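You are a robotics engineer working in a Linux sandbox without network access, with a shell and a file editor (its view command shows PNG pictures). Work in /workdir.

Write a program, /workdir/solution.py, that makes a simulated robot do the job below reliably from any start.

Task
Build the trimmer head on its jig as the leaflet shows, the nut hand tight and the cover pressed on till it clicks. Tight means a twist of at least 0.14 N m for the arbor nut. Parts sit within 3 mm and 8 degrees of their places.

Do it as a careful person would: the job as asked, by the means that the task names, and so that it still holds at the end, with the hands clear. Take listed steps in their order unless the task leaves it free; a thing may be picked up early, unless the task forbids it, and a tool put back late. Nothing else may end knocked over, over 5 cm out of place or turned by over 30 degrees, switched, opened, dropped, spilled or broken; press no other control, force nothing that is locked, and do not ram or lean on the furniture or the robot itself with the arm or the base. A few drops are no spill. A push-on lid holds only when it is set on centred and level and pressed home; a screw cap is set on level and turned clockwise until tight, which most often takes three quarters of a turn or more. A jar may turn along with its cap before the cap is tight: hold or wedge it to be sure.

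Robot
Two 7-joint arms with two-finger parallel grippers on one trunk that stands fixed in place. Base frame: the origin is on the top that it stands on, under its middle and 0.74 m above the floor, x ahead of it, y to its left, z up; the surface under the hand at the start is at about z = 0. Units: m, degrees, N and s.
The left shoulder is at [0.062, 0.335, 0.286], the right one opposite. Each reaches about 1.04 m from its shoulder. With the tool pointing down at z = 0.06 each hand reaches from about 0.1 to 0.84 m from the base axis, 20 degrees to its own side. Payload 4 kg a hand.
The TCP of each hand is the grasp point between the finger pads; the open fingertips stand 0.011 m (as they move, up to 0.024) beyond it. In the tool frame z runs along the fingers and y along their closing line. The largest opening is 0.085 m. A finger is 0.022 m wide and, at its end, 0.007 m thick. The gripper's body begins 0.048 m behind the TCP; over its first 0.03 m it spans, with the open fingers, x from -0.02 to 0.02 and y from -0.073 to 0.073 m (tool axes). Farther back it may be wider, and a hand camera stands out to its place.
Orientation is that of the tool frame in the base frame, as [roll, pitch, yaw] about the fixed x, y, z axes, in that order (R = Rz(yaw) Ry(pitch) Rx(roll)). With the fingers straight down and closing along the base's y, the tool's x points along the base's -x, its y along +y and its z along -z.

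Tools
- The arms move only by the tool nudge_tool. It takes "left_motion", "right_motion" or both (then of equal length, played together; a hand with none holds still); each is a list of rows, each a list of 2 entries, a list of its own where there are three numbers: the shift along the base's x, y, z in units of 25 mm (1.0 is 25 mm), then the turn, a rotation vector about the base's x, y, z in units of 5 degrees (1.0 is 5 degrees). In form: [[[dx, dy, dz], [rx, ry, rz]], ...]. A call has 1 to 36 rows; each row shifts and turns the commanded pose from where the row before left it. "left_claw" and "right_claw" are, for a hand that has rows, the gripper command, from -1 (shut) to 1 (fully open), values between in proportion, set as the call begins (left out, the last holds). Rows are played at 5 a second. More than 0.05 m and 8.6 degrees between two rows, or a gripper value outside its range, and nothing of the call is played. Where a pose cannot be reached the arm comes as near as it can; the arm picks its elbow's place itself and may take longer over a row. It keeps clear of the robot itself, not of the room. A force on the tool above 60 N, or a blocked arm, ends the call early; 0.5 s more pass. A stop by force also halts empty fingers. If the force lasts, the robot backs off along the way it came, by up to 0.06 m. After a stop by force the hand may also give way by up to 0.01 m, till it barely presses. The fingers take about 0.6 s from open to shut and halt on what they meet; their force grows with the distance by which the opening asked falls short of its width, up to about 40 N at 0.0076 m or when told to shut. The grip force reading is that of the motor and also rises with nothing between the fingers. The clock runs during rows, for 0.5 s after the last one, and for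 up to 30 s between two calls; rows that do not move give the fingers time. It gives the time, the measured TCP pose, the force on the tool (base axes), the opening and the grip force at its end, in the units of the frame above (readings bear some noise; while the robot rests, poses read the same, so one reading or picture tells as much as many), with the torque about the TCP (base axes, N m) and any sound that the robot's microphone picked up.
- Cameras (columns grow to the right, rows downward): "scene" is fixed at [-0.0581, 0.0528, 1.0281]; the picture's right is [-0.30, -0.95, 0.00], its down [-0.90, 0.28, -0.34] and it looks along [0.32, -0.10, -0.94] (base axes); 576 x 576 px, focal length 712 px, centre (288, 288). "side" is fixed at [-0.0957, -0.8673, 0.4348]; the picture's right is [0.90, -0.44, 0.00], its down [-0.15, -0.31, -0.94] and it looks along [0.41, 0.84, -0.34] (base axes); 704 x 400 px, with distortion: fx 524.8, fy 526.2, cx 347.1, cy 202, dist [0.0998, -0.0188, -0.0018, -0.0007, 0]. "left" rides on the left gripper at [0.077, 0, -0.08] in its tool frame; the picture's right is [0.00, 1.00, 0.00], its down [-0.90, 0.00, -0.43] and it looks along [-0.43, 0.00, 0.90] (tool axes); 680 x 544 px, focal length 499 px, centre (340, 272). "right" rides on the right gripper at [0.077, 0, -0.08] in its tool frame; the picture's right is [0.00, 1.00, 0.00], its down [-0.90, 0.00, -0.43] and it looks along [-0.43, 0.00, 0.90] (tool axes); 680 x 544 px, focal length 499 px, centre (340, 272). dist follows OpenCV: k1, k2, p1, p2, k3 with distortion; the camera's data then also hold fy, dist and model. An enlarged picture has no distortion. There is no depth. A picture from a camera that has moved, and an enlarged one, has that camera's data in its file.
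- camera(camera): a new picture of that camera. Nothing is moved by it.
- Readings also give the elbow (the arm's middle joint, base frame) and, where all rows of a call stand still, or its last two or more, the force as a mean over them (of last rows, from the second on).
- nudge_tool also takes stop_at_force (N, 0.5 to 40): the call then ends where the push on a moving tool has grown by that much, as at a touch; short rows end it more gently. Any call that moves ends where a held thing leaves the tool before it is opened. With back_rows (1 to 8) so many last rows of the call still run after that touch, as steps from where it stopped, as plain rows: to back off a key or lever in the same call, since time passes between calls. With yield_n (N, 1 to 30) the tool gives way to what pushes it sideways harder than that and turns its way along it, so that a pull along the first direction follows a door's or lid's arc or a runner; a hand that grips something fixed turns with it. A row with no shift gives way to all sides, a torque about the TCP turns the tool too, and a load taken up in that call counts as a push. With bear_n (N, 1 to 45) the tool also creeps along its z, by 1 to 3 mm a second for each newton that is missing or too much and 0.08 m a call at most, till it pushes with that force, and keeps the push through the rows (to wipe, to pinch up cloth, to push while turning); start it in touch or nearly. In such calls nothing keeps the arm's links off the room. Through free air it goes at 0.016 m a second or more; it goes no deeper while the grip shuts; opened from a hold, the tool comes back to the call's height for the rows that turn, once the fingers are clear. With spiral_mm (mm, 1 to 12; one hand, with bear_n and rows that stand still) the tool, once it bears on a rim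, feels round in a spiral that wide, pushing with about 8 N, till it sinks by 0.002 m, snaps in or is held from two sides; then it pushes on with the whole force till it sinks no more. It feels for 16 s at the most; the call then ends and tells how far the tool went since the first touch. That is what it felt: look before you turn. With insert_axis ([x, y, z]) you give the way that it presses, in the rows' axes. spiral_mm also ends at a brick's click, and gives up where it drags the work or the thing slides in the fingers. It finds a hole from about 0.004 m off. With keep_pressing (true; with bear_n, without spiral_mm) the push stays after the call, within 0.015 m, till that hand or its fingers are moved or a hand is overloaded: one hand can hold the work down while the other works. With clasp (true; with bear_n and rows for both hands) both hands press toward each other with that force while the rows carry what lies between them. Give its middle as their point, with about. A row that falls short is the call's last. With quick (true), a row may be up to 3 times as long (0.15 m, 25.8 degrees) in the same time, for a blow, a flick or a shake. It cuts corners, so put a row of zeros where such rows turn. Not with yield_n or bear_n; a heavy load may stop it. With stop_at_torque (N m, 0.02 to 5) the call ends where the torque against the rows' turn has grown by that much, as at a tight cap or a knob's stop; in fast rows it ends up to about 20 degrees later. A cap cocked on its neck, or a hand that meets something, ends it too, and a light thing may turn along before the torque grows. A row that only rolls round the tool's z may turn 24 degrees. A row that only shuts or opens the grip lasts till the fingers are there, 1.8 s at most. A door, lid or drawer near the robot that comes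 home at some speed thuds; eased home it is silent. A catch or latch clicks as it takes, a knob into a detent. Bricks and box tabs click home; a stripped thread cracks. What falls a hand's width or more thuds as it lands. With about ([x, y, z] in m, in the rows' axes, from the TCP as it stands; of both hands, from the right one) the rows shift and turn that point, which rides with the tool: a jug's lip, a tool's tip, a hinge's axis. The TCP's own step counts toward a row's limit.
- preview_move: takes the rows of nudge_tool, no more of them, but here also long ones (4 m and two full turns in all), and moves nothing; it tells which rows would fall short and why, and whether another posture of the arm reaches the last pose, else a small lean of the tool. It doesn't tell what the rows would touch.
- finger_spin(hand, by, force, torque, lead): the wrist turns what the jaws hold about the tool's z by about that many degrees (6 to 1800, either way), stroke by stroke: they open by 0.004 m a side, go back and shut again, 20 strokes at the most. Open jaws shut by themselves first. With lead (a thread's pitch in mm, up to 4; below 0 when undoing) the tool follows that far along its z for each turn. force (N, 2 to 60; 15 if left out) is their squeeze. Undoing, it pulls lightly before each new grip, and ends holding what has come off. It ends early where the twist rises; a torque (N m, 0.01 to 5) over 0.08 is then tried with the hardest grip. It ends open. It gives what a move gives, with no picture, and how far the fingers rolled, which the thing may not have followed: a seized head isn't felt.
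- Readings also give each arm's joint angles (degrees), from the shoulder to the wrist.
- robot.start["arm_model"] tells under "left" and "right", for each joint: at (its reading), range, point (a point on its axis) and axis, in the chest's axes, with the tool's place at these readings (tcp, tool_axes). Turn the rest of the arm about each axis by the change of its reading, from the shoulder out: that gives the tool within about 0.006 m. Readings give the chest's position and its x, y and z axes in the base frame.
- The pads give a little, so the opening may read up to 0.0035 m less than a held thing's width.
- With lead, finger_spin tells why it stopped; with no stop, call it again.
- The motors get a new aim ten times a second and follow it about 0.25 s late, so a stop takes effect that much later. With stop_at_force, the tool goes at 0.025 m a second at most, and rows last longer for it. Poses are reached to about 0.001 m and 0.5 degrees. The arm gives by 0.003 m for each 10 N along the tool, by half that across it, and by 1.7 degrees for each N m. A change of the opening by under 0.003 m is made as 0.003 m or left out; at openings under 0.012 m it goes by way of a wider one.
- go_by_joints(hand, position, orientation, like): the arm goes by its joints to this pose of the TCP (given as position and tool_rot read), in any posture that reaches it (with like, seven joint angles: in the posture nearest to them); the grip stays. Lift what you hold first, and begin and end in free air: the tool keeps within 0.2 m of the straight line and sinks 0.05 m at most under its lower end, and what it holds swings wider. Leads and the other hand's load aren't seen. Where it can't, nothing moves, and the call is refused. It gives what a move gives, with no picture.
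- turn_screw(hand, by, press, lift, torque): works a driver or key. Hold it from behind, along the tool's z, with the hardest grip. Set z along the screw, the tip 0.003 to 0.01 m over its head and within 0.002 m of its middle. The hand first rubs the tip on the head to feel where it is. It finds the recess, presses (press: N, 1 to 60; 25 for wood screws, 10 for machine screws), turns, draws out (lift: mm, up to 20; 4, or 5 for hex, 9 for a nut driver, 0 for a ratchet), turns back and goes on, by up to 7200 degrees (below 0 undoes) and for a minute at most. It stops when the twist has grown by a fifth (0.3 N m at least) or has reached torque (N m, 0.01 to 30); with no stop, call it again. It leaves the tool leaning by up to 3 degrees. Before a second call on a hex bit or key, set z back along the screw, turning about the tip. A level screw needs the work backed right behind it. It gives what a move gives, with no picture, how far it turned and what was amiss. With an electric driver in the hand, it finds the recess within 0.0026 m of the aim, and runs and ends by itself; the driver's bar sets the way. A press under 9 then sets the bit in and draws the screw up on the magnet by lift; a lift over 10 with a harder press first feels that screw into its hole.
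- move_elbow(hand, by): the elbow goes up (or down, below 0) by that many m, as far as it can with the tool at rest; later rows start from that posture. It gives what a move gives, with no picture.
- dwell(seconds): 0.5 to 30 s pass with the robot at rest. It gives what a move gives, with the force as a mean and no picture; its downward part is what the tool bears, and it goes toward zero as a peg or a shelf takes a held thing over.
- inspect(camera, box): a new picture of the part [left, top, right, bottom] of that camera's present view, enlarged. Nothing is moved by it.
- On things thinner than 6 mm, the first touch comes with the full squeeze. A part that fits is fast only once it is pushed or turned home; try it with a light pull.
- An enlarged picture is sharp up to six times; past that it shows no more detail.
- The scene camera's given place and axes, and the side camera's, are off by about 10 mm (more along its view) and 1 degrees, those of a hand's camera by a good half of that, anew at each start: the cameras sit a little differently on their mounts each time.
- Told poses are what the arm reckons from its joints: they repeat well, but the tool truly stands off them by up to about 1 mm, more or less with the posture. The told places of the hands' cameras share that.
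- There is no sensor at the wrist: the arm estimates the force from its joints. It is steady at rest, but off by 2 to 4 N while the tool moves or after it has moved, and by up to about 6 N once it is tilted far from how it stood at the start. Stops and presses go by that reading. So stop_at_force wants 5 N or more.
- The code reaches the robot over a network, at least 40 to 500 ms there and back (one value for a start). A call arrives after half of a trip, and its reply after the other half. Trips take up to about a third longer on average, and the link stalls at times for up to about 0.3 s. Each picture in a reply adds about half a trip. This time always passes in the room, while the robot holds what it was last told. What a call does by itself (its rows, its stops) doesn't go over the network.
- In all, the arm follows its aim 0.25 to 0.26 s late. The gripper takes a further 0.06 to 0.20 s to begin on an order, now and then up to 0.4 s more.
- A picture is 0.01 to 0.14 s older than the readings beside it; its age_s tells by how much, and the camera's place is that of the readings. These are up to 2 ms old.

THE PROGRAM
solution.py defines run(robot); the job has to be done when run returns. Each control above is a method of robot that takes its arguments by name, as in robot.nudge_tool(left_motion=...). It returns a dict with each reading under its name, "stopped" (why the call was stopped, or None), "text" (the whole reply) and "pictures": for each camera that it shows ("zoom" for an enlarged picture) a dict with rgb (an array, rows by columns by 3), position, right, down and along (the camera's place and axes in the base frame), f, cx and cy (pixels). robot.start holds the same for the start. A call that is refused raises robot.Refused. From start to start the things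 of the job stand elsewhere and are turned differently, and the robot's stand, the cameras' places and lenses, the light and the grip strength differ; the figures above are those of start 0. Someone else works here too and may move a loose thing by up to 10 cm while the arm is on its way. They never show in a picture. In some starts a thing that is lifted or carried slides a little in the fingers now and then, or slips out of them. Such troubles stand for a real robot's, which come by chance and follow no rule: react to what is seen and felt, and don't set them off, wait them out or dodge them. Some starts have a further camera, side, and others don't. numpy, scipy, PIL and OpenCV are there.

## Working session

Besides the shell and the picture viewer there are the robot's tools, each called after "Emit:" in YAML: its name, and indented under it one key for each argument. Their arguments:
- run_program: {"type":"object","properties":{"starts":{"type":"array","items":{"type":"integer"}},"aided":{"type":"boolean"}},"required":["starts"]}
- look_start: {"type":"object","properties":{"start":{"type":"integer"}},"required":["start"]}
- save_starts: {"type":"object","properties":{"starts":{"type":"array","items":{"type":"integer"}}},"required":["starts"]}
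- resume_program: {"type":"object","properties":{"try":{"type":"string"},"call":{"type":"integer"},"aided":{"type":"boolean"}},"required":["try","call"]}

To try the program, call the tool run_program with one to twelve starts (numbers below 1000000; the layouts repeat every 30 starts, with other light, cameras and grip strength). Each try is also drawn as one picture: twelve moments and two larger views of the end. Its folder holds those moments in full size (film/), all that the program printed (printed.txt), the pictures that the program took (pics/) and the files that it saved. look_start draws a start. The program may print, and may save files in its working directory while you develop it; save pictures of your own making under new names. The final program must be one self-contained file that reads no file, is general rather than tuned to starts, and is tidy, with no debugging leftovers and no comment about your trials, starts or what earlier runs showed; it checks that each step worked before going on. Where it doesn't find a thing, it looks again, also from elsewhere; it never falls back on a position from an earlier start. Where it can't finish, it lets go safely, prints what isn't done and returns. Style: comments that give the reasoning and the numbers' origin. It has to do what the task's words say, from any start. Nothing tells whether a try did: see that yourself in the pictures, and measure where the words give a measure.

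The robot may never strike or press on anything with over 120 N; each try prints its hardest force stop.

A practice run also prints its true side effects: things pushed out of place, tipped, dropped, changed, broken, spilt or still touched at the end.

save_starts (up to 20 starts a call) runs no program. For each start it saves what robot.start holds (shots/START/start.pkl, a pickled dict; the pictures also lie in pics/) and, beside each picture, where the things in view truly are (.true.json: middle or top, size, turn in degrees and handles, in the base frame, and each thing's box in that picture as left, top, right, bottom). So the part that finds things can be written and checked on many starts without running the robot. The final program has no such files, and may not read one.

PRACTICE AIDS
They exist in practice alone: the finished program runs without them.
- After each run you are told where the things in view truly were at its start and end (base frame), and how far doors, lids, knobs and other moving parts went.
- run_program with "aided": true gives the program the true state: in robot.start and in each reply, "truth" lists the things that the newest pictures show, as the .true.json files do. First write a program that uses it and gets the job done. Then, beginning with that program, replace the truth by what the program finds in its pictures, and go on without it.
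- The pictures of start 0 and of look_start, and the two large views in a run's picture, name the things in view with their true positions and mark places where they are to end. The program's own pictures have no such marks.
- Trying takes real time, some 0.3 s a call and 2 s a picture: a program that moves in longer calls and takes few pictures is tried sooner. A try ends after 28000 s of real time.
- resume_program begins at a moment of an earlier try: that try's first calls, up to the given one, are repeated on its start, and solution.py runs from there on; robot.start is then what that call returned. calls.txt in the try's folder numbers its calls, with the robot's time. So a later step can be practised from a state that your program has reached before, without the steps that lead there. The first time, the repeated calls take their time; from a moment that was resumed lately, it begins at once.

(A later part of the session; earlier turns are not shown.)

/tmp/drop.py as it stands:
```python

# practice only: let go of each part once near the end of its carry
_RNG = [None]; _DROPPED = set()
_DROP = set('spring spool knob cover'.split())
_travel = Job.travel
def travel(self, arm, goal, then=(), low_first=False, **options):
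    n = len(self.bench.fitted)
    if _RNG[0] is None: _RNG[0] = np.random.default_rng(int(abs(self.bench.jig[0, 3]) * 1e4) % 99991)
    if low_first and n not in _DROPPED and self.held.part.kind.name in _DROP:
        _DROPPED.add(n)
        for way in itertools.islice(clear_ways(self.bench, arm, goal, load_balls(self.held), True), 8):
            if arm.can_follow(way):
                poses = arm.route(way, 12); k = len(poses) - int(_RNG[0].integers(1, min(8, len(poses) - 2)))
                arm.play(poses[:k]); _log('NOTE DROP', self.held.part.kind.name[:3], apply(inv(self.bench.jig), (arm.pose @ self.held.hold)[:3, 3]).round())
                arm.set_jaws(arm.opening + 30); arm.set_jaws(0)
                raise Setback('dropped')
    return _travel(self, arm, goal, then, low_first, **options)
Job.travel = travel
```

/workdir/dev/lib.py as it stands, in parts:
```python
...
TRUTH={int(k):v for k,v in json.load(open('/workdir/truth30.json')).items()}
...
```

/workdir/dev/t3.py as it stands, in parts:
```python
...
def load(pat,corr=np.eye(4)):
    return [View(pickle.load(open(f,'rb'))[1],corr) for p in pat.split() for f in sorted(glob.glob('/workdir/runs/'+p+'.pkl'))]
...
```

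```bash
cd /workdir && cat src/20_shapes.py src/35_parts.py
```

```text
# ---------------------------------------------------------------------------
# Shapes. The sizes are triangulated from hand camera pictures of the parts.
# Each frame has its origin in the middle of the foot and z up, and lies as
# the jig's frame once the part is fitted: the label at -x, the slots at +-y.
# ---------------------------------------------------------------------------

SIDES = (1, -1)
SKIN = 0.1      # solids are this much thinner than their edges, so as not to hide them


def line(a, b, count):
    a, b = np.array(a, float), np.array(b, float)
    share = (np.arange(count)[:, None] + 0.5) / count
    return a + share * (b - a), np.tile(unit(b - a), (count, 1))


def arc(radius, z, count, start=0.0, end=360.0):
    angle = np.radians(start + (np.arange(count) + 0.5) / count * (end - start))
    cos, sin, zero = np.cos(angle), np.sin(angle), np.zeros(count)
    return (np.column_stack([radius * cos, radius * sin, zero + z]),
            np.column_stack([-sin, cos, zero]))


def loop(corners, count):
    return [line(a, b, count) for a, b in zip(corners, np.roll(corners, -1, 0))]


def rectangle(x0, x1, half_width, z):
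    return [(x0, -half_width, z), (x1, -half_width, z), (x1, half_width, z), (x0, half_width, z)]


class Shape:
    """Edges to look for, and a solid(x, y, z, r) that tells which of them are hidden.

    contour(eye) adds the outlines of smooth surfaces, which depend on the viewpoint;
    slack is how closely (mm) the edges follow the real ones.
    """

    def __init__(self, radius, height, edges, solid, contour=None, slack=0.2):
        self.radius, self.height, self.slack = radius, height, slack
        self.edges, self.solid, self.contour = edges, solid, contour
        self.middle = np.array([0, 0, height / 2])

    @cached_property
    def hull(self):
        """Points all round the outside, about 3 mm apart."""
        edges = list(self.edges)
        for side in [(0, 0, 1), *map(toward, range(0, 180, 15))] if self.contour else ():
            edges += self.contour(1000 * np.array(side))
        points = np.vstack([points for points, _ in edges])
        return points[np.unique(np.round(points / 3), axis=0, return_index=True)[1]]

    def hides(self, points, eye):
        rays = unit(eye - points)
        size = np.hypot(self.radius, self.height / 2)
        first = np.maximum(np.sum((self.middle - points) * rays, axis=1) - size, 0.6)
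        steps = first[:, None] + np.arange(0, 2 * size, np.clip(size / 40, 0.6, 1.5))
        x, y, z = (points.T[..., None] + rays.T[..., None] * steps).astype(np.float32)
        return self.solid(x, y, z, np.sqrt(x * x + y * y)).any(1)

    def edges_from(self, eye):
        edges = self.edges + (self.contour(eye) if self.contour else [])
        points, tangents = (np.vstack(column) for column in zip(*edges))
        shown = ~self.hides(points, eye)
        return points[shown], tangents[shown]


def between(value, low, high):
    return (value > low + SKIN) & (value < high - SKIN)


def turned_contour(profile):
    """Outline of a turned surface given by rows of radius, z and the normal's elevation."""
    r, z, elevation = np.array(profile, float).T
    nr, nz = np.cos(np.radians(elevation)), np.sin(np.radians(elevation))

    def contour(eye):
        cos = (nr * r + nz * (z - eye[2])) / (nr * max(np.hypot(*eye[:2]), 1e-3))
        grazed = np.abs(cos) < 1
        edges = []
        for side in SIDES:
            angle = np.arctan2(eye[1], eye[0]) + side * np.arccos(np.clip(cos, -1, 1))
            points = np.column_stack([r * np.cos(angle), r * np.sin(angle), z])[grazed]
            normals = np.column_stack([nr * np.cos(angle), nr * np.sin(angle), nz])[grazed]
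            spaced = np.unique(np.round(points / 2.5), axis=0, return_index=True)[1]
            edges.append((points[spaced], unit(np.cross(normals, eye - points))[spaced]))
        return edges
    return contour


LABEL = rectangle(-61.7, -44.5, 37.15, 10.4)


def jig_shape():
    edges = loop(rectangle(-65, 65, 65, 10), 20) + loop(LABEL, 12)
    edges += [arc(16, 45, 60), arc(4, 67, 24), arc(19, 13, 24)]     # post, stud's tip, collar
    edges += [line((-4, side * y, z), (4, side * y, z), 6)
              for side in SIDES for y, z in ((6, 53), (7, 45))]     # the key's flats

    def solid(x, y, z, r):
        return ((r < 16 - SKIN) & between(z, 0, 45) | (r < 5) & between(z, 0, 66)
                | (r < 9) & between(y, -7, 7) & between(z, 0, 50))
    return Shape(20, 67, edges, solid, turned_contour([(16, z, 0) for z in range(20, 42, 3)]))


def housing_shape():
    edges = [arc(13.9, 8, 30), arc(13.9, 4, 20)]                    # hub
    for radius, flat in ((51.8, 49.5), (48.15, 46.5)):              # the wall, outside and inside
        half = np.degrees(np.arcsin(flat / radius))
        end = np.sqrt(radius ** 2 - flat ** 2)
        edges += [arc(radius, 36, 40, middle - half, middle + half) for middle in (0, 180)]
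        for side, y in itertools.product(SIDES, (flat, -flat)):     # flats and slots
            edges += [line((side * 7, y, 36), (side * end, y, 36), 3),
                      line((side * 7, y, 36), (side * 7, y, 20), 5),
                      line((0, y, 20), (side * 7, y, 20), 3)]
    edges += [line((a * 7, b * 46.5, 36), (a * 7, b * 49.5, 36), 4) for a in SIDES for b in SIDES]
    edges += [line((-5, side * 7.5, 8), (5, side * 7.5, 8), 6) for side in SIDES]
    for middle in (0, 180):                                         # keyed hole and foot
        edges += [arc(10, 8, 8, middle - 45, middle + 45),
                  arc(51.8, 0, 16, middle - 70, middle + 70)]

    def solid(x, y, z, r):
        wall = ((r > 48.15 + SKIN) | (abs(y) > 46.5 + SKIN)) & ((abs(x) > 7.1) | (z < 19.9))
        return ((r < 51.8 - SKIN) & between(y, -49.5, 49.5) & between(z, 0, 36)
                & (wall | (r < 13.9 - SKIN) & (z < 8 - SKIN) | (z < 4 - SKIN)))
    return Shape(52, 36, edges, solid)


def nut_shape():
    corners = np.array([9.5 / np.cos(np.pi / 6) * toward(a) for a in range(0, 360, 60)])
    top = corners + [0, 0, 16]
    edges = loop(top, 8) + loop(corners, 5) + [arc(5.5, 16, 30), arc(5.5, 0, 16)]
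    edges += [line(a, b, 6) for a, b in zip(corners, top)]

    def solid(x, y, z, r):
        across = np.maximum(abs(y), abs(y) / 2 + abs(x) * np.cos(np.pi / 6))
        return (across < 9.5 - SKIN / 2) & (r > 5.5 + SKIN) & between(z, 0, 16)
    return Shape(11, 16, edges, solid)


def eyelet_shape():
    """Two flanges of 18 x 16 x 1.55 on a core 13.3 wide; the rims are slightly rounded."""
    edges = []
    for a in SIDES:
        for z in (0.15, 15.85):
            edges += [line((-9, a * y, z), (9, a * y, z), 10) for y in (2, 3.55)]
            edges += [line((a * 6.65, -2, z), (a * 6.65, 2, z), 5)]
            edges += [line((a * 9, b * 2.2, z), (a * 9, b * 3.35, z), 3) for b in SIDES]
        edges += [line((a * 9, b * y, 0), (a * 9, b * y, 16), 9) for b in SIDES for y in (2, 3.55)]
        points, tangents = arc(2.6, a * 3.55, 12)
        edges.append((points[:, [0, 2, 1]] + [0, 0, 8], tangents[:, [0, 2, 1]]))

    def solid(x, y, z, _):
        return (between(x, -9, 9) & (abs(y) < 3.52) & between(z, 0.15, 15.85)
                & (between(x, -6.65, 6.65) | (abs(y) > 2.03)))
    return Shape(9.7, 16, edges, solid)


def spring_shape():
    """The two closed end turns of the 2.6 mm wire; the turns between are a maze of glints."""
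    wire, tangents = (np.vstack(column) for column in zip(arc(15.7, 2, 60), arc(15.7, 22, 60)))

    def contour(eye):
        aside = 1.3 * unit(np.cross(tangents, eye - wire))
        return [(wire + side * aside, tangents) for side in SIDES]

    def solid(x, y, z, r):
        return np.hypot(r - 15.7, beyond(z, 2, 22)) < 1.3 - SKIN
    return Shape(17, 24, [], solid, contour, slack=0.4)


def spool_shape():
    edges = [arc(41.1, 22.7, 90), arc(41.1, 19.3, 40), arc(41.1, 0.4, 40),  # flanges
             arc(12, 22.7, 16), arc(12, 33.9, 24)]                          # boss

    def solid(x, y, z, r):
        return (r < 41.1 - SKIN) & between(z, 0.4, 22.7) | (r < 12 - SKIN) & between(z, 1, 33.9)
    return Shape(41.2, 35, edges, solid, slack=0.35)


def knob_shape():
    corner, centre = 5.9, 19.8      # the crown's rounding and the height of its centre
    profile = [(21.8 - corner + corner * np.cos(np.radians(a)),
                centre + corner * np.sin(np.radians(a)), a) for a in np.arange(0, 75, 0.1)]
    profile += [(21.8, z, 0) for z in range(5, 19, 3)]

    def solid(x, y, z, r):
        crown = np.hypot(np.maximum(r - 21.8 + corner, 0), np.maximum(z - centre, 0))
        return (r < 27 - SKIN) & between(z, 0.2, 2.9) | (crown < corner - 0.3) & (z > 1)
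    return Shape(27, 28, [arc(27, 2.9, 60), arc(27, 0.2, 40), arc(21.8, 2.9, 30)], solid,
                 turned_contour(profile), slack=0.35)


def cover_shape():
    edges = [arc(55.6, 7.8, 90), arc(55.6, 0.4, 50),                        # skirt
             arc(25.8, 19.2, 50), arc(23, 19.2, 50), arc(23, 6, 30)]        # collar

    def solid(x, y, z, r):
        return (between(r, 23, 55.6) & between(z, 6, 7.8) | between(r, 52, 55.6)
                & between(z, 0.4, 7) | between(r, 23, 25.8) & between(z, 6, 19.2))
    return Shape(55.6, 19.2, edges, solid, slack=0.35)


LEAFLET_SLOPE = 60.0


def on_leaflet(across, up):
    """A point of the leaflet, an A3 board that leans back from its lower edge along +x."""
    cos, sin, _ = toward(LEAFLET_SLOPE)
    return up * cos, across, 4 + up * sin


LEAFLET_CORNERS = [on_leaflet(-210, 0), on_leaflet(210, 0),
                   on_leaflet(210, 300), on_leaflet(-210, 300)]
LEAFLET = Shape(1, 0, loop(LEAFLET_CORNERS, 50), lambda x, y, z, r: r < 0, slack=2.5)
JIG = jig_shape()


def finger_tip(opening):
    """How far the fingertips stand beyond the TCP. They swing on 57 mm links, which
    gives the stated 11 mm when open and 24 mm when shut."""
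    return np.sqrt(57.15 ** 2 - (opening / 2 - 5.5) ** 2) - 32.8


def fingers_shape(opening):
    """The fingers in the tool's frame, as something that hides edges."""
    tip = finger_tip(opening)

    def solid(x, y, z, _):
        out, back = abs(y) - opening / 2, tip - z
        pads = (abs(x) < 11.7) & (back > -0.7) & (out > -0.2) & (out < 8.5 + back / 3)
        return pads | (abs(x) < 19) & (back > 43) & (out > 2)
    return Shape(opening / 2 + 70, 0, [], solid)


# ---------------------------------------------------------------------------
# Bulk: the room that things take up, as functions that give a point's distance.
# ---------------------------------------------------------------------------

def drum(outer, low, high, inner=0.0):
    return lambda x, y, z: np.sqrt(beyond(np.sqrt(x * x + y * y), inner, outer) ** 2
                                   + beyond(z, low, high) ** 2)


def block(x0, x1, half_width, low, high):
    return lambda x, y, z: np.sqrt(beyond(x, x0, x1) ** 2 + beyond(y, -half_width, half_width) ** 2
                                   + beyond(z, low, high) ** 2)


def leaflet_bulk(x, y, z):
    """The board and its stand, 10 mm larger all round as the scene camera places it."""
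    cos, sin, _ = toward(LEAFLET_SLOPE)
    return block(-10, 200, 220, -10, 315)(x * sin - z * cos, y, x * cos + z * sin)


def clearance(things, centres, radii):
    """The least gap between balls (centres: ..., n, 3) and things, given as (bulk, pose)."""
    least = np.full(centres.shape[:-2], np.inf)
    for bulk, pose in things:
        local = np.moveaxis(apply(inv(pose), centres), -1, 0).astype(np.float32, order="C")
        for distance in bulk:
            least = np.minimum(least, np.min(distance(*local) - radii, axis=-1))
    return least


def hand_balls(opening, width):
    """Balls that fill the hand (tool frame) while it closes from opening to width.
    The pads' corners are balls of no size; the sizes behind them are read off pictures."""
    y, tip = opening / 2, finger_tip(width)
    finger = [(x, y + out, tip - up, 0)
              for x in (4, 11) for out in (0, 7.5) for up in (0, 9, 18, 28, 37)]
    finger += [(7.5, y + out, tip - up, 0) for out, up in ((12, 8), (14, 20), (16, 29), (19, 37))]
    finger += [(12, y + 9, tip - 45, 8), (6, y + 24, tip - 51, 9),
               (4, y / 2 + 42, -52, 13), (10, y / 2 + 11, -52, 11), (4, 58, -72, 15)]
    body = [(0, 18, -92, 34),                               # palm
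            (-42, 12, -92, 22), (-42, 12, -116, 22),        # the block on its back
            (62, 25, -148, 38)]                             # the housing above the camera
    balls = [(a * x, b * y, z, r) for x, y, z, r in finger for a in SIDES for b in SIDES]
    balls += [(x, b * y, z, r) for x, y, z, r in body for b in SIDES]
    balls += [(82, 0, -90, 30), (0, 0, -120, 46)]           # camera, coupling
    balls += [(0, 0, z, 55) for z in (-165, -215, -265, -310)]
    balls = np.array(balls, float)
    return balls[:, :3], balls[:, 3]


TABLE = ([lambda x, y, z: z], frame())
JIG_BULK = [block(-65, 65, 65, 0, 10), drum(19, 0, 45), drum(10, 0, 67)]
BOLTS = rectangle(-54, 54, 54, 12)
BOLT_BULK = [drum(6, -3, 3)]
LEAFLET_BULK = [leaflet_bulk]
TRUNK_BULK = [block(-130, 70, 45, 0, 110), block(-200, 30, 30, 0, 1000)]
ARM_BASE_BULK = [drum(50, 0, 330)]


# ---------------------------------------------------------------------------
# The parts.
# ---------------------------------------------------------------------------

@dataclass
class Grip:
    """A pair of faces to take a part by. They span the heights low to high and +-breadth."""
    width: float
    headings: Sequence      # of the tool's x, in the part's frame
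    low: float
    high: float
    breadth: float = 0.0
    offset: float = 0.0     # of their middle from the part's axis, along the closing line
    least: float = 5.0      # so much of their height the pads must cover
    fits: bool = True       # the fingers aren't in the way when the part goes in
    give: float = 0.0       # so much narrower the part may get by turning between the pads
    place: np.ndarray = field(default_factory=frame)    # the frame that all this is told in

    def explains(self, opening):
        """The opening may read 3.5 mm off the width of what is held."""
        return -3.5 - self.give < opening - self.width < 3.5


def end_to_end(length, half_width, half_depth):
    """The grip on the two ends of a part that lies on its side."""
    return Grip(length, range(0, 360, 180), -half_depth, half_depth, half_width,
                least=0.6 * half_depth, fits=False,
                place=frame((0, 0, length / 2), turn([90, 0, 0])))


@dataclass(eq=False)
class Kind:
    name: str
    shape: Shape
    bulk: list
    colour: Callable        # of lightness, redness and yellowness, as given by tints()
    grips: list
    seats: list             # (y, z) of its foot in the jig's frame
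    entry: float            # so far above the seat it first meets the head
    base: str               # what centres it
    period: float = 0.0     # it looks the same after this turn; 0: after any
    keyed: bool = False     # it goes in only turned as the jig, or half a turn from that
    snug: float = 0.0       # the last stretch of its way in takes force
    press: float = 12.0     # N that it is pushed home with at the least
    two_ended: bool = False     # it is the same upside down
    flanks: range = range(0)    # the bearings of the sides that it can lie on
    flank_tilt: float = 90.0    # its tilt when it does

    @cached_property
    def rests(self):
        """The axes in which it stays put on a table, and how many quarter turns each is from
        standing upright. One grasp is good for one such turn."""
        lying = [turn(self.flank_tilt * toward(flank + 90)) for flank in self.flanks]
        return (np.array([np.eye(3), *lying, turn([180, 0, 0])]),
                np.array([0] + [1] * len(lying) + [0 if self.two_ended else 2]))

    @property
    def proof(self):
        """The support that shows it is there: clutter bears out half of a small shape's
        edges by chance, but only a third of a large one's."""
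        return 0.55 if self.shape.radius < 20 else 0.42


@dataclass(eq=False)
class Part:
    kind: Kind
    pose: np.ndarray


def middle_of(part):
    return apply(part.pose, part.kind.shape.middle)


def pinches(part):
    """Grips across a part from any side, on whatever corners it turns that way. They serve
    to bring it out of a nook in which its faces can't be reached."""
    place = inv(part.pose) @ frame(middle_of(part))
    hull = apply(inv(place), part.kind.shape.hull)
    widths = [2 * np.abs(hull @ toward(heading + 90)).max() for heading in ALL_ROUND]
    return [Grip(width, [heading], hull[:, 2].min(), hull[:, 2].max(), breadth=4, least=2,
                 fits=False, give=width - min(widths), place=place)
            for heading, width in zip(ALL_ROUND, widths)]


def on_its_foot(pose):
    """Upright on the table, as far as a camera can tell."""
    return tilt_of(pose) < 4 and abs(pose[2, 3]) < 3


def placed(kind, pose):
    """A part in a pose, the upper of two like ends taken as its top."""
    if kind.two_ended and tilt_of(pose) > 90:
        pose = pose @ frame(2 * kind.shape.middle, turn([180, 0, 0]))
    return Part(kind, upright(*pose[:2, 3], 0, yaw_of(pose)) if on_its_foot(pose) else pose)


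def steel(light, red, yellow):
    """Grey, and busy with highlights and shadows, which the table's stains aren't."""
    contrast = cv2.morphologyEx(light, cv2.MORPH_GRADIENT, np.ones((5, 5)))
    grey = (red > -0.26) & (red < 0.1) & (yellow > -0.4) & (yellow < 0.08)
    return grey * np.clip(2 * contrast - 0.2, 0, 1)


def brass(_, red, yellow):
    return (red > -0.1) * (red < 0.5) * np.clip(4 * (yellow - np.maximum(red, 0.1)), 0, 1)


def black(light, red, yellow):
    return (light < -0.35) & (yellow < -0.12) & (abs(red + 0.12) < 0.13)


def white(light, _, yellow):
    return (light > 0) & (yellow > -0.24) & (yellow < -0.06)


def orange(_, red, yellow):
    return (red > 0.5) & (yellow > 0.1)


def purple(_, red, yellow):
    return (red > 0.05) & (yellow < -0.33)


def blue(_, red, yellow):
    return (red < -0.25) & (yellow < -0.3)


def housing_flats(x, y, z):
    return block(46.5, 49.5, 13, 0, 36)(abs(y), x, z)


ALL_ROUND = range(0, 360, 15)
OFF_THE_SLOTS = [side + angle for side in (90, 270) for angle in range(-45, 46, 15)]

# The seats stack up from the post's top at 45: the housing's floor is 4 thick, its hub 8,
# its slots begin at 20 and its rim is at 36; the spool rides on the spring 4.7 above the floor.
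HOUSING = Kind("housing", housing_shape(),
               [drum(52, 0, 36, 48.1), housing_flats, drum(52, 0, 4), drum(14, 0, 8)],
               black, [Grip(5, OFF_THE_SLOTS, 18, 36, breadth=6, offset=49.4)],
               [(0, 45)], entry=22, base="jig", period=180, keyed=True, flanks=ALL_ROUND)
NUT = Kind("nut", nut_shape(), [drum(11, 0, 16)], steel,
           [Grip(19, range(0, 360, 60), 4, 16, breadth=5, least=4),
            Grip(21.9, range(30, 360, 60), 0, 16, fits=False), end_to_end(16, 9, 9)],
           [(0, 53)], entry=14, base="jig", period=60, two_ended=True, flanks=range(30, 360, 60))
EYELET = Kind("eyelet", eyelet_shape(), [block(-9, 9, 3.55, 0, 16)], brass,
              [Grip(7.1, range(0, 360, 180), 5, 16, breadth=8, least=3),
               Grip(18, range(90, 360, 180), 0, 16, breadth=3.3, least=2, fits=False),
               end_to_end(16, 9, 3.5)],
              [(47.8, 65), (-47.8, 65)], entry=16, base="housing", period=180, keyed=True,
              two_ended=True, flanks=range(0, 360, 90))
SPRING = Kind("spring", spring_shape(), [drum(17.2, 0, 24)], steel,
              [Grip(34.4, ALL_ROUND, 7, 24), end_to_end(24, 10, 16)],
              [(0, 49)], entry=20, base="housing", two_ended=True, flanks=ALL_ROUND)
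SPOOL = Kind("spool", spool_shape(), [drum(41.2, 0, 23), drum(12, 0, 35)], white,
             [Grip(24, ALL_ROUND, 24.5, 34), Grip(82.2, ALL_ROUND, 0, 23, least=15, fits=False)],
             [(0, 53.7)], entry=28, base="housing", flanks=ALL_ROUND)
KNOB = Kind("knob", knob_shape(), [drum(27, 0, 3), drum(22, 0, 28)], orange,
            [Grip(44, ALL_ROUND, 5, 20), Grip(54, ALL_ROUND, 0, 3, least=2.9, fits=False)],
            [(0, 76.7)], entry=13, base="spool", snug=8, press=25,
            flanks=ALL_ROUND, flank_tilt=106)       # on its flange and its crown
COVER = Kind("cover", cover_shape(), [drum(55.6, 0, 8, 23), drum(26, 0, 19.2, 23)], purple,
             [Grip(51.8, ALL_ROUND, 9.5, 19)], [(0, 76)], entry=25, base="housing", snug=3)
STEPS = [HOUSING, NUT, EYELET, EYELET, SPRING, SPOOL, KNOB, COVER]      # the leaflet's order
```

```bash
cd /workdir && cat src/30_vision.py dev/debug.py dev/drop.py dev/lib.py dev/sm.py dev/sw.py dev/ed.py; cat /tmp/t.py
```

```text
# ---------------------------------------------------------------------------
# Measuring: the edges of a shape are laid on the edges in a picture.
# ---------------------------------------------------------------------------

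EDGE = 0.012    # least slope of log brightness per pixel that stands out of the grain


class View:
    """A picture and the pose of its camera (x right, y down, z along the view).

    correction leads from the camera as told to the real one; inspect(box) takes an
    enlarged picture, for as long as the camera stays where it is.
    """

    def __init__(self, picture, correction=np.eye(4), inspect=None):
        self.correction, self.inspect = correction, inspect
        self.rgb = np.asarray(picture["rgb"])
        self.f = float(picture["f"])
        # The told centre counts from the picture's corner, arrays from a pixel's middle.
        self.centre = np.array([picture["cx"], picture["cy"]], float) - 0.5
        axes = np.column_stack([picture[key] for key in ("right", "down", "along")])
        self.told = frame(1000 * np.asarray(picture["position"], float),
                          Rotation.from_matrix(axes).as_matrix())
        self.pose = self.told @ correction
        self.screens = []       # (shape, pose) of things that may hide what is measured
        self._slopes = {}

    def project(self, points, pose=None):
        local = apply(inv(self.pose if pose is None else pose), points)
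        return self.centre + self.f * local[..., :2] / np.maximum(local[..., 2:], 1.0)

    def on_level(self, pixels, z):
        """Where the rays through these pixels meet the level z."""
        flat = (np.asarray(pixels, float) - self.centre) / self.f
        rays = flat @ self.pose[:3, :2].T + self.pose[:3, 2]
        return self.pose[:3, 3] + rays * (z - self.pose[2, 3]) / np.minimum(rays[..., 2:], -1e-3)

    def pixels_per_mm(self, point):
        return self.f / max(apply(inv(self.pose), point)[2], 1.0)

    def contains(self, pixels, margin=3):
        size = np.array(self.rgb.shape[1::-1])
        return np.all((pixels >= margin) & (pixels <= size - 1 - margin), axis=-1)

    def closer(self, point, half):
        """A new, enlarged view of +-half mm around a point; past six times there is no gain."""
        size = np.array(self.rgb.shape[1::-1])
        extent = size * np.clip(2 * half * self.pixels_per_mm(point) / size.min(), 1 / 6, 1)
        corner = np.clip(self.project(point) - extent / 2, 0, size - extent)
        box = [int(round(value)) for value in (*corner, *(corner + extent))]
        view = View(self.inspect(box=box)["pictures"]["zoom"], self.correction)
        view.screens = list(self.screens)
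        return view

    def within(self, pose):
        """The same view, with all poses counted from another frame."""
        view = copy.copy(self)
        view.pose = inv(pose) @ self.pose
        view.screens = [(shape, inv(pose) @ place) for shape, place in self.screens]
        return view

    def unscreened(self, points):
        shown = np.ones(len(points), bool)
        for screen, place in self.screens:
            back = inv(place)
            shown[shown] = ~screen.hides(apply(back, points[shown]), apply(back, self.pose[:3, 3]))
        return shown

    def slopes(self, blur):
        """Products of the colour gradients. Logarithms make an edge on the black
        housing count like one on the white spool, in any light."""
        if blur not in self._slopes:
            image = cv2.GaussianBlur(np.log(self.rgb.astype(np.float32) + 25), (0, 0), blur)
            gx, gy = (cv2.Sobel(image, cv2.CV_32F, *order, scale=blur / 8)
                      for order in ((1, 0), (0, 1)))
            self._slopes[blur] = np.dstack([(gx * gx - gy * gy).mean(2), 2 * (gx * gy).mean(2)])
        return self._slopes[blur]

    def strength(self, pixels, normals, blur):
        """Edge strength at pixels (n, m, 2) for edges that run across normals (n, 2)."""
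        slopes = cv2.remap(self.slopes(blur), pixels.astype(np.float32), None, cv2.INTER_LINEAR)
        nx, ny = normals.astype(np.float32).T[:, :, None]
        return np.sqrt(np.maximum(slopes[..., 0] * (nx * nx - ny * ny)
                                  + slopes[..., 1] * 2 * nx * ny, 0))

    def outline(self, shape, pose, margin=3):
        """The shape's edge points in sight: in its own frame, as pixels, and their normals."""
        points, tangents = shape.edges_from(apply(inv(pose), self.pose[:3, 3]))
        world = apply(pose, points)
        pixels = self.project(world)
        along = self.project(apply(pose, points + 0.1 * tangents)) - pixels
        keep = self.contains(pixels, margin)
        keep &= norm(along, axis=1) > 0.02 * self.pixels_per_mm(pose[:3, 3])    # not end-on
        keep[keep] = self.unscreened(world[keep])
        return points[keep], pixels[keep], unit(along[keep][:, ::-1] * [1, -1])

    def match(self, shape, pose, reach):
        """For each edge point the best picture edge within reach pixels across it.
        Gives the points, their normals, the edges' pixels and their distance (inf: none)."""
        points, pixels, normals = self.outline(shape, pose)
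        if not len(points):
            return points, normals, pixels, np.zeros(0)
        steps = np.arange(-np.ceil(reach) - 1, np.ceil(reach) + 1.1, 0.5)
        power = self.strength(pixels[:, None] + steps[:, None] * normals[:, None], normals, 1.0)
        before, here, after = power[:, :-4], power[:, 2:-2], power[:, 4:]
        peak = (here >= power[:, 1:-3]) & (here >= power[:, 3:-1]) & (here > EDGE)
        merit = peak * here / (here + 2 * EDGE) * np.exp(-(steps[2:-2] / reach) ** 2)
        best = np.arange(len(points)), merit.argmax(1)
        bend = np.maximum(2 * here[best] - before[best] - after[best], 1e-6)
        offset = steps[2:-2][best[1]] + np.clip((after[best] - before[best]) / bend / 2, -0.6, 0.6)
        return (points, normals, pixels + offset[:, None] * normals,
                np.where(merit[best] > 0, np.abs(offset), np.inf))

    def support(self, shape, pose):
        """The share of the shape's edges in sight that the picture bears out."""
        slack = max(1.0, shape.slack * self.pixels_per_mm(pose[:3, 3]))
        distance = self.match(shape, pose, 1.5 * slack)[3]
        return np.sum(distance < slack) / max(len(distance), 40)

    def merit(self, shape, pose):
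        """How strong the edges right under the outline are; it ranks fits to one picture."""
        _, pixels, normals = self.outline(shape, pose)
        power = self.strength(pixels[:, None], normals, 1.5) if len(pixels) else np.zeros(1)
        return np.sum(power / (power + 4 * EDGE)) / max(len(power), 30)


def adjust(arrange, spread, reach):
    """Robust least squares over edge distances.

    arrange(x) lists (view, camera pose, shape, shape's pose) for the unknowns x, whose
    expected sizes are spread (0 holds one fixed). Edges are first sought within reach mm.
    """
    spread = np.asarray(spread, float)
    free = np.flatnonzero(spread)
    x = np.zeros(len(spread))
    for share in (1, 1, 0.6, 0.6, 0.35, 0.2, 0.1, 0.1):
        pairs = []
        for view, camera, shape, pose in arrange(x):
            view.pose = camera
            window = max(2.0, max(reach * share, shape.slack) * view.pixels_per_mm(pose[:3, 3]))
            points, normals, targets, distance = view.match(shape, pose, window)
            found = np.isfinite(distance)
            pairs.append((points[found], normals[found] / window, targets[found]))

        def misses(values):
            return np.concatenate([
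                np.sum((view.project(apply(pose, points), camera) - targets) * normals, axis=1)
                for (view, camera, _, pose), (points, normals, targets)
                in zip(arrange(values), pairs)])

        miss = misses(x)
        slope = np.column_stack([(misses(x + 1e-3 * np.eye(len(x))[i]) - miss) / 1e-3
                                 for i in free])
        step = np.zeros(len(free))
        for scale in (1.0, 0.5, 0.3, 0.3):
            weighted = slope.T / (1 + ((miss + slope @ step) / scale) ** 2) ** 2
            step = -np.linalg.solve(weighted @ slope + np.diag(spread[free] ** -2),
                                    weighted @ miss + x[free] / spread[free] ** 2)
        x[free] += step
    return x


def refine(views, shape, pose, spread, reach):
    """The pose that fits the views best near this one, and its support."""
    x = adjust(lambda x: [(view, view.pose, shape, varied(pose, x, shape.middle))
                          for view in views], spread, reach)
    pose = varied(pose, x, shape.middle)
    return pose, np.mean([view.support(shape, pose) for view in views])


def sweep(view, shape, poses, span, step, axes=((1, 0, 0), (0, 1, 0)), keep=3):
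    """Slide each of the poses over a grid of +-span mm along two axes; gives the best few."""
    line = np.arange(-round(span / step), round(span / step) + 1) * step
    grid = np.stack(np.meshgrid(line, line), -1).reshape(-1, 2).astype(np.float32)
    axes = np.asarray(axes, float)
    blur = max(1.0, round(1.2 * step * view.pixels_per_mm(poses[0][:3, 3])) / 2)
    found = []
    for pose in poses:
        points, pixels, normals = view.outline(shape, pose, margin=-200)
        if len(points) < 20:
            continue
        world = apply(pose, points)
        drift = np.stack([view.project(world + axis) - pixels for axis in axes], 1)
        power = view.strength(pixels[:, None].astype(np.float32)
                              + grid @ drift.astype(np.float32), normals, blur)
        score = (power / (power + 3 * EDGE)).mean(0).reshape(len(line), -1)
        peaks = np.flatnonzero(score >= cv2.dilate(score, np.ones((5, 5))))
        for i in peaks[np.argsort(-score.flat[peaks])[:keep]]:
            found.append((score.flat[i], shifted(pose, grid[i] @ axes)))
    return [pose for _, pose in sorted(found, key=lambda item: -item[0])[:keep]]




# ---- development only ----
import time as _time, traceback as _tb
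np.set_printoptions(precision=1, suppress=True, linewidth=200)
_N = [0]; _JOB = [None]
def _log(*a):
    with open('log.txt', 'a') as f: print(' '.join(' '.join(str(x) for x in a).split()), file=f)
def _P6(p): return np.r_[p[:3, 3], Rotation.from_matrix(p[:3, :3]).as_euler('ZYX', True)[::-1]] if tilt_of(p) < 80 or tilt_of(p) > 100 else np.r_[p[:3,3], p[:3,2], p[2,:2]]
def _name(sh): return next((k.name for k in STEPS if k.shape is sh), 'jig')
def _draw(v, items, name):
    im = (255 * (v.rgb[:, :, ::-1] / 255.) ** .7).astype(np.uint8).copy()
    for sh, pose in items:
        P, _, Q, d = v.match(sh, pose, 3); px = v.project(apply(pose, P))
        for p, dd in zip(px, d): cv2.circle(im, tuple(int(round(a * 16)) for a in p), 18, (0, 255, 0) if dd < 2 else (0, 0, 255), -1, cv2.LINE_AA, 4)
    _N[0] += 1; cv2.imwrite(f'd{_N[0]:03d}_{name}.jpg', im); return f'#{_N[0]}'
def _caller(n=3): return _tb.extract_stack()[-n].name
_best_fit = best_fit
def best_fit(view, shape, poses, *a, **k):
    p, s = _best_fit(view, shape, poses, *a, **k); c = _caller()
    if c not in ('identify', 'find_jig', 'calibrate'): _log('  fit', c, _name(shape), _P6(p), f'{s:.2f}', _draw(view, [(shape, p)], c + '_' + _name(shape)))
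    elif c == 'calibrate' and s < .65: _log('  fit', c, f'{s:.2f}', _draw(view, [(shape, p)], c))
    return p, s
_identify = identify; _ID = []
def identify(view, kind, guess):
    p, s = _identify(view, kind, guess); _ID.append(f'{kind.name[:3]}{"F" * bool(tilt_of(p) > 40)}({p[0,3]:.0f},{p[1,3]:.0f}){s:.2f}') if s > .4 else 0; return p, s
_scan = Bench.scan
def scan(self, view, *a, **k):
    _ID.clear(); t = _time.process_time(); f = _scan(self, view, *a, **k)
    _log('  scan', *_ID, '->', [p.kind.name[:3] for p in f], f'{_time.process_time() - t:.1f}s', _draw(view, [(p.kind.shape, p.pose) for p in f], 'scan')); return f
Bench.scan = scan
_take = Arm.take
def take(self, reply):
    _take(self, reply)
    st = [f.name for f in _tb.extract_stack() if f.name not in ('take', 'play', 'wrapped')][-2:]
    extra = {k[:22]: str(v)[:150] for k, v in reply.items() if not k.startswith(('left', 'right', 'chest', 'stopped in', 'arm_model')) and k not in ('text', 'pictures', 'truth', 'time_s') and v}
    if 'changed by as much' in extra.get('stopped', ''): extra['stopped'] = 'touch'
    if 'out of reach' in reply['text']: extra['reach'] = [l[:200] for l in reply['text'].split('\n') if 'out of reach' in l]
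    _log('.', self.name[0], reply['time_s'], '/'.join(st), self.pose[:3, 3], 'h%.0f t%.0f' % (swing_and_heading(self.pose)[1], 180 - tilt_of(self.pose)), 'F', self.force.round(), f'w{self.opening:.1f}', extra or '', ('J' + str(np.round(reply[self.name + '_joint angles']).astype(int))) * ('travel' in st or 'unwind' in st))
Arm.take = take
_cf = Arm.can_follow
def can_follow(self, poses):
    pm = self.robot.preview_move; out = []
    class R:
        Refused = self.robot.Refused
        def preview_move(s, **k): r = pm(**k); out.append(r['text']); return r
    rb, self.robot = self.robot, R()
    try: ok = _cf(self, poses)
    finally: self.robot = rb
    if not ok: _log('  no way', self.name[0], len(poses), poses[-1][:3, 3].round(), 'h%.0f t%.0f' % (swing_and_heading(poses[-1])[1], 180 - tilt_of(poses[-1])), (out or ['refused'])[0][:230])
    return ok
Arm.can_follow = can_follow
def _after(name, f):
    g = getattr(Job, name)
    def wrapped(self, *a, **k):
        try: r = g(self, *a, **k)
        except Setback as e: _log('SETBACK', name, e); raise
        f(self, r, *a); return r
    setattr(Job, name, wrapped)
_after('calibrate', lambda j, r, arm: _log('cal', arm.name, _P6(arm.correction), _P6(j.bench.jig)))
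_after('stand_off', lambda j, r, parts: _log('grasp', r.part.kind.name, r.arm.name, f'cost {r.cost:.0f} open {r.opening:.0f} width {r.grip.width}', 'fits' * bool(r.fits), r.hold[:3, 3]))
_find_hold = find_hold
def find_hold(view, kind, hold):
    h, s = _find_hold(view, kind, hold); _log('  load', _P6(frame(axes=DOWN) @ h), f'{s:.2f}', _draw(view, [(kind.shape, h)], 'load')); return h, s
_find_tumbled = find_tumbled
def find_tumbled(views, kind, point):
    import pickle
    t = _time.process_time(); f = _find_tumbled(views, kind, point); t = _time.process_time() - t
    if f:
        ids = [_draw(v, [(kind.shape, f[0][0])], 'examine_' + kind.name) for v in views]
        _log('  examine', kind.name, point, '->', apply(f[0][0], kind.shape.middle), 'tilt %.0f' % tilt_of(f[0][0]), f'{t:.0f}s', f'{f[0][1]:.2f}', *ids)
        b = _JOB[0].bench
        pickle.dump(dict(kind=kind.name, point=point, jig=b.jig, fitted=[(p.kind.name, p.pose) for p in b.fitted], views=[(v.rgb, v.f, v.centre, v.pose, v.screens[0][1]) for v in views]), open(f'ex{_N[0]:03d}.pkl', 'wb'))
    return f
_init = Job.__init__
def init(self, robot): _init(self, robot); _JOB[0] = self
Job.__init__ = init
_so = Job.stand_off
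def stand_off(self, parts):
    import pickle; b = self.bench
    pickle.dump(dict(jig=b.jig, leaflet=b.leaflet, table=b.table, fitted=[(p.kind.name, p.pose) for p in b.fitted], loose=[(p.kind.name, p.pose) for p in b.loose], parts=[b.loose.index(p) for p in parts], shoulders=[a.shoulder for a in self.arms], poses=[a.pose for a in self.arms]), open(f'so{_N[0]:03d}.pkl', 'wb'))
    return _so(self, parts)
Job.stand_off = stand_off
_after('line_up', lambda j, r, seat: _log('  seat', _P6(inv(seat) @ r)))
_after('lower', lambda j, r, seat, f: _log('  lowered', r, f'gap {j.gap_to(seat):.1f}', (j.arm.pose @ j.held.hold)[:2, 3] - seat[:2, 3]))
_after('add', lambda j, r, kind: _log('FITTED', kind.name))
_changes = changes
def changes(before, view, level):
    m = _changes(before, view, level); _N[0] += 1
    cv2.imwrite(f'd{_N[0]:03d}_diff.jpg', np.hstack([(255 * (view.rgb[:, :, ::-1] / 255.) ** .7).astype(np.uint8), cv2.cvtColor((255 * m).astype(np.uint8), cv2.COLOR_GRAY2BGR)])); return m
_refine = refine
def refine(views, shape, pose, spread, reach):
    p, s = _refine(views, shape, pose, spread, reach)
    if len(views) == 1 and _caller() == 'examine': _log('  verify', f'{s:.2f}', _draw(views[0], [(shape, p)], 'verify'))
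    return p, s

# practice only: let go of each part once near the end of its carry
_RNG = [None]; _DROPPED = set()
_DROP = set(DROPKINDS)
_travel = Job.travel
def travel(self, arm, goal, then=(), low_first=False, **options):
    n = len(self.bench.fitted)
    if _RNG[0] is None: _RNG[0] = np.random.default_rng(int(abs(self.bench.jig[0, 3]) * 1e4) % 99991)
    if low_first and n not in _DROPPED and self.held.part.kind.name in _DROP:
        _DROPPED.add(n)
        for way in itertools.islice(clear_ways(self.bench, arm, goal, load_balls(self.held), True), 8):
            if arm.can_follow(way):
                poses = arm.route(way, 12); k = len(poses) - int(_RNG[0].integers(1, min(8, len(poses) - 2)))
                arm.play(poses[:k]); _log('NOTE DROP', self.held.part.kind.name[:3], apply(inv(self.bench.jig), (arm.pose @ self.held.hold)[:3, 3]).round())
                arm.set_jaws(arm.opening + 30); arm.set_jaws(0)
                raise Setback('dropped')
    return _travel(self, arm, goal, then, low_first, **options)
Job.travel = travel
import pickle,glob,sys,json,time,os
for f in sorted(glob.glob('/workdir/src/*.py')): exec(compile(open(f).read(),f,'exec'))
np.set_printoptions(precision=2,suppress=True,linewidth=200)
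TRUTH={int(k):v for k,v in json.load(open('/workdir/truth30.json')).items()}
def bright(v): return (255*(v.rgb[:,:,::-1]/255.)**.65).astype(np.uint8).copy()
def draw(v,items,name=None):
    im=bright(v)
    for sh,pose in items:
        P,N,Q,d=v.match(sh,pose,3); px=v.project(apply(pose,P))
        for p,dd in zip(px,d): cv2.circle(im,tuple(int(round(a*16)) for a in p),18,(0,255,0) if dd<1.5 else (0,0,255),-1,cv2.LINE_AA,4)
    if name: cv2.imwrite(f'/workdir/pics/{name}.png',im)
    return im
def load_view(path, corr=None):
    j=json.load(open(path.replace('.png','.json'))); j['rgb']=cv2.imread(path)[:,:,::-1].copy()
    return View(j) if corr is None else View(j, frame(corr[:3], Rotation.from_euler('xyz',corr[3:],True).as_matrix()))
MOUNT=frame((77,0,-80),Rotation.from_matrix(np.column_stack([[0,1,0],[-.9035,0,-.4286],[-.4286,0,.9035]])).as_matrix())
import re
def raw_for(d,n):
    f=glob.glob(f'{d}/d{n:03d}_*')[0]; a=cv2.resize(cv2.imread(f),(64,64),interpolation=cv2.INTER_AREA).astype(float); best=(1e9,0)
    for g in glob.glob(d+'/pics/*.png'):
        b=cv2.resize(255*(cv2.imread(g,cv2.IMREAD_REDUCED_COLOR_4)/255.)**.7,(64,64),interpolation=cv2.INTER_AREA); best=min(best,(np.abs(a-b).mean(),g))
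    return best[1]
def cals(d): return {l.split()[1][0]:np.array(re.sub(r'[\[\]]',' ',l).split()[2:],float) for l in open(d+'/log.txt') if l.startswith('cal')}
def P6(p): return np.r_[p[:3, 3], Rotation.from_matrix(p[:3, :3]).as_euler('xyz', True)]
def fromP6(c): return frame(c[:3], Rotation.from_euler('xyz',c[3:],True).as_matrix())
KIND={k.name:k for k in STEPS}
def fake_arm(name,shoulder,pose):
    a=Arm.__new__(Arm); a.name,a.shoulder,a.pose,a.mount=name,shoulder,pose,MOUNT; return a
def load_so(path):
    d=pickle.load(open(path,'rb')); b=Bench(d['shoulders']); b.jig,b.leaflet,b.table=d['jig'],d['leaflet'],d['table']
    b.fitted=[Part(KIND[k],p) for k,p in d['fitted']]; b.loose=[Part(KIND[k],p) for k,p in d['loose']]
    return b,[fake_arm(*a) for a in zip(('left','right'),d['shoulders'],d['poses'])],[b.loose[i] for i in d['parts']]
def load_ex(path):
    d=pickle.load(open(path,'rb')); vs=[]
    for rgb,f,c,pose,tool in d['views']:
        v=View(dict(rgb=rgb,f=f,cx=c[0]+.5,cy=c[1]+.5,position=pose[:3,3]/1000,right=pose[:3,0],down=pose[:3,1],along=pose[:3,2]))
        v.screens=[(fingers_shape(85),tool)]+[(KIND[k].shape,p) for k,p in d['fitted']]+[(JIG,d['jig'])]; vs.append(v)
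    return vs,KIND[d['kind']],d['point'],d
import os,sys,glob,re
for a in sys.argv[1:]:
  for d in sorted(glob.glob(f'/workdir/runs/{a}*')):
    try: L=open(d+'/log.txt').read().split('\n')
    except OSError: continue
    out=[]; cur=''
    for i,l in enumerate(L):
        w=l.split()
        if not w: continue
        if w[0]=='grasp': cur+=f' {w[1][:3]}:{w[2][0]}{w[4]}'
        elif w[0]=='lowered': cur+=f' g{w[3]}' + ('' if w[1]=='True' else '!')
        elif 'lower/stay' in l: cur+=' SP'
        elif w[0]=='no': cur+='~'
        elif w[0]=='fit' and w[1]=='check_seated': cur+=' c'+w[-2].lstrip('0')
        elif w[0]=='load' and float(w[-2])<.65: cur+=' L'+w[-2][1:]
        elif w[0]=='examine': cur+=f' x{w[-5]}/{w[-3][1:]}'
        elif w[0]=='verify': cur+='v'+w[1][2:]
        elif w[0]=='FITTED': cur+=' |'
        elif w[0]=='NOTE': cur+=f' <{i+1}:'+' '.join(w[1:])+'>'
        elif w[0]=='SETBACK' and not L[i-1].startswith('SETBACK'): cur+=f' [{i+1}:'+' '.join(w[2:])[:70]+']'
        if 'hardest press' in l and 'PRESS' not in cur: cur+=f' PRESS@{i+1}'
        m=re.search(r"'heard': '([^']*)'",l)
        if m: cur+=f' *{m.group(1)}*'
    if not os.environ.get('V'): cur=re.sub(r' g-?[0-9.]+(?=[ ~]|$)| c[0-9.]+','',cur)
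    print(d.split('/')[-1],re.sub('~{3,}','~~~',cur)[:1200])
exec(open('/workdir/dev/lib.py').read())
for r in sorted(glob.glob(f'/workdir/runs/{sys.argv[1]}*')):
  for side,sg in (('r',-1),('l',1)):
    out=[]
    for l in open(f'{r}/log.txt'):
        m=re.match(r'\. '+side+r' \S+ \S+ \[(.*?)\] (h\S+) (t\S+).*J\[(.*)\]',l)
        if m:
            J=np.array(m[4].split(),float); a=np.radians(J)
            # swivel: tilt of the elbow's axis out of the level
            sw=np.degrees(np.arcsin(np.sin(a[1])*np.sin(a[2])))
            out.append((round(sg*421*np.sin(a[1])*np.sin(a[0])),round(sg*sw),int(J[6])))
    if len(sys.argv)>2: print(r[-8:],side,' '.join(f'{e}/{s}/{j}' for e,s,j in out))
    elif out: print(r[-8:],side,'max out',max(out),end=' | ' if side=='r' else '\n')
def sub(p, *pairs):
    p='/workdir/'+p; s=open(p).read()
    for a,b in zip(pairs[::2],pairs[1::2]):
        assert s.count(a)==1, (s.count(a), a)
        s=s.replace(a,b)
    open(p,'w').write(s)
def between(p, a, b, new):
    p='/workdir/'+p; s=open(p).read(); assert s.count(a)==1,(s.count(a),a); i=s.index(a); j=s.index(b,i+1) if b else len(s)
    open(p,'w').write(s[:i]+new+s[j:])
exec(open('dev/lib.py').read())
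data,m,sh=pickle.load(open('runs/034_start2/ik.pkl','rb'))
P=1000*np.array(m['point'])+[0,0,sh[2]]; A=np.array(m['axis']); q0=np.array(m['at']); print(A,m['tcp'],m['tool_axes'])
T0=frame(1000*np.array(m['tcp'])+[0,0,sh[2]],np.array(m['tool_axes']).T)
def fk(q):
    T=np.eye(4); ps=[];ax=[]
    for p,a,d in zip(P,A,q-q0):
        ps.append(apply(T,p)); ax.append(T[:3,:3]@a); R=turn(unit(a)*d); T=T@frame(p-R@p,R)
    return T@T0,np.array(ps),np.array(ax)
def jac(q):
    T,ps,ax=fk(q); return T,np.vstack([np.radians(np.cross(ax,T[:3,3]-ps)).T,ax.T]),ps
def follow(q,way,W=np.ones(7)):
    for a,b in zip(way,way[1:]):
        T,J,_=jac(q); e=np.r_[(b-a)[:3,3],turn_between(a,b)]
        q=q+W*(np.linalg.pinv(J*W)@e)
    return q
arm=fake_arm('right',sh,None)
if __name__=='__main__':
  for (t0,p0,j0,e0),(t1,p1,j1,e1) in list(zip(data,data[1:]))[:60]:
    if t1=='elbow': print('elbow',j0.round(),j1.round()); continue
    arm.pose=p0; q=follow(j0,arm.route([p1],3,1))
    print(t1,j1.round().astype(int),'err',(q-j1).round().astype(int),(fk(q)[1][3]-e1).round(),'fk',norm(fk(j1)[0][:3,3]-p1[:3,3]).round())
```

```bash
cd /workdir && cat > /tmp/a.py <<'E'
exec(open('dev/lib.py').read())
print(json.dumps(TRUTH[1])[:600])
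for s in range(30):
    st=pickle.load(open(f'shots/{s}/start.pkl','rb'))
    t=TRUTH[s]
    print(s, np.round(1000*np.array(st['left_elbow'])), np.round(1000*np.array(st['right_elbow'])), np.round(1000*(np.array(st['chest position'])+st['arm_model']['right']['point'][1])), np.round(st['chest axes'][0],2))
E
python3 /tmp/a.py; for s in 1 5 10 19 21 23 24 29; do f=$(ls -d runs/*_start$s | tail -1); echo $f $(grep '^cal' $f/log.txt | tail -1 | sed 's/.*\] \[/[/'); done
```

```text
[{"name": "head housing", "centre": [0.723, -0.032, 0.018], "size": [0.099, 0.104, 0.036], "yaw": 120.0, "tilt": 0, "foot_top_z": [0.0, 0.036], "box": [0, 364, 79, 455]}, {"name": "line eyelet", "centre": [0.478, -0.071, 0.008], "size": [0.007, 0.018, 0.016], "yaw": 38.0, "tilt": 0, "foot_top_z": [0.0, 0.016]}, {"name": "line eyelet", "centre": [0.305, 0.093, 0.008], "size": [0.007, 0.018, 0.016], "yaw": -122.0, "tilt": 0, "foot_top_z": [0.0, 0.016]}, {"name": "head spring", "centre": [0.688, 0.134, 0.012], "size": [0.034, 0.034, 0.024], "yaw": -149.0, "tilt": 0, "foot_top_z": [0.0, 0.024], "b
0 [124. 315. 702.] [ 176. -387.  686.] [  58. -335.  286.] [1. 0. 0.]
1 [272. 459. 626.] [ 213. -277.  674.] [  62. -335.  286.] [ 1. -0.  0.]
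2 [157. 471. 670.] [ 197. -342.  684.] [  60. -335.  286.] [ 1. -0.  0.]
3 [296. 269. 629.] [ 255. -242.  648.] [  62. -335.  286.] [ 1. -0.  0.]
4 [246. 228. 649.] [ 213. -209.  659.] [  64. -334.  286.] [ 1. -0.  0.]
5 [169. 403. 686.] [ 192. -356.  685.] [  59. -335.  286.] [1. 0. 0.]
6 [224. 314. 673.] [ 222. -505.  633.] [  56. -334.  286.] [ 1. -0.  0.]
7 [179. 344. 689.] [ 171. -364.  690.] [  59. -335.  286.] [ 1. -0.  0.]
8 [141. 356. 698.] [ 204. -339.  681.] [  60. -335.  286.] [ 1. -0.  0.]
9 [188. 302. 686.] [ 159. -271.  691.] [  63. -334.  286.] [ 1. -0.  0.]
10 [212. 449. 660.] [ 162. -365.  693.] [  59. -335.  286.] [ 1. -0.  0.]
11 [143. 333. 698.] [ 163. -253.  686.] [  63. -334.  286.] [ 1. -0.  0.]
12 [232. 263. 664.] [ 151. -275.  693.] [  63. -334.  286.] [ 1. -0.  0.]
13 [212. 248. 669.] [ 184. -207.  669.] [  64. -334.  286.] [ 1. -0.  0.]
14 [205. 441. 665.] [ 204. -337.  681.] [  60. -335.  286.] [ 1. -0.  0.]
15 [164. 338. 693.] [ 244. -462.  641.] [  57. -334.  286.] [ 1. -0.  0.]
16 [275. 545. 576.] [ 181. -331.  689.] [  60. -335.  286.] [ 1. -0.  0.]
17 [201. 350. 682.] [ 227. -438.  657.] [  57. -334.  286.] [ 1. -0.  0.]
18 [240. 390. 661.] [ 200. -338.  682.] [  60. -335.  286.] [ 1. -0.  0.]
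19 [134. 342. 700.] [ 179. -359.  689.] [  59. -335.  286.] [1. 0. 0.]
20 [214. 276. 674.] [ 144. -419.  689.] [  56. -334.  286.] [ 1. -0.  0.]
21 [166. 335. 693.] [ 156. -356.  695.] [  59. -335.  286.] [1. 0. 0.]
22 [226. 219. 656.] [ 166. -494.  658.] [  65. -327.  286.] [1. 0. 0.]
23 [282. 290. 641.] [ 235. -298.  667.] [  61. -335.  286.] [ 1. -0.  0.]
24 [186. 271. 683.] [ 138. -300.  698.] [  62. -335.  286.] [ 1. -0.  0.]
25 [201. 390. 678.] [ 128. -305.  700.] [  62. -335.  286.] [ 1. -0.  0.]
26 [148. 352. 697.] [ 212. -323.  678.] [  61. -335.  286.] [ 1. -0.  0.]
27 [176. 330. 690.] [ 202. -355.  681.] [  59. -335.  286.] [ 1. -0.  0.]
28 [198. 450. 665.] [ 149. -259.  691.] [  64. -334.  286.] [ 1. -0.  0.]
29 [152. 346. 696.] [ 190. -360.  685.] [  59. -335.  286.] [1. 0. 0.]
runs/023_start1 [550.3 -5.4 0. 0. 0. -90.7]
runs/033_start5 [450.4 -5.4 0. 0. 0. -89.9]
runs/033_start10 [549.4 -4.6 0. 0. 0. -90.6]
runs/033_start19 [550. -4.8 0. 0. 0. -89.8]
runs/009_start21
runs/032_start23 [549.7 -5.2 0. 0. 0. -90.4]
runs/032_start24 [449.4 -5.1 0. 0. 0. -90. ]
runs/033_start29 [449.9 -4.6 0. 0. 0. -90.5]grep: runs/009_start21/log.txt: No such file or directory
```

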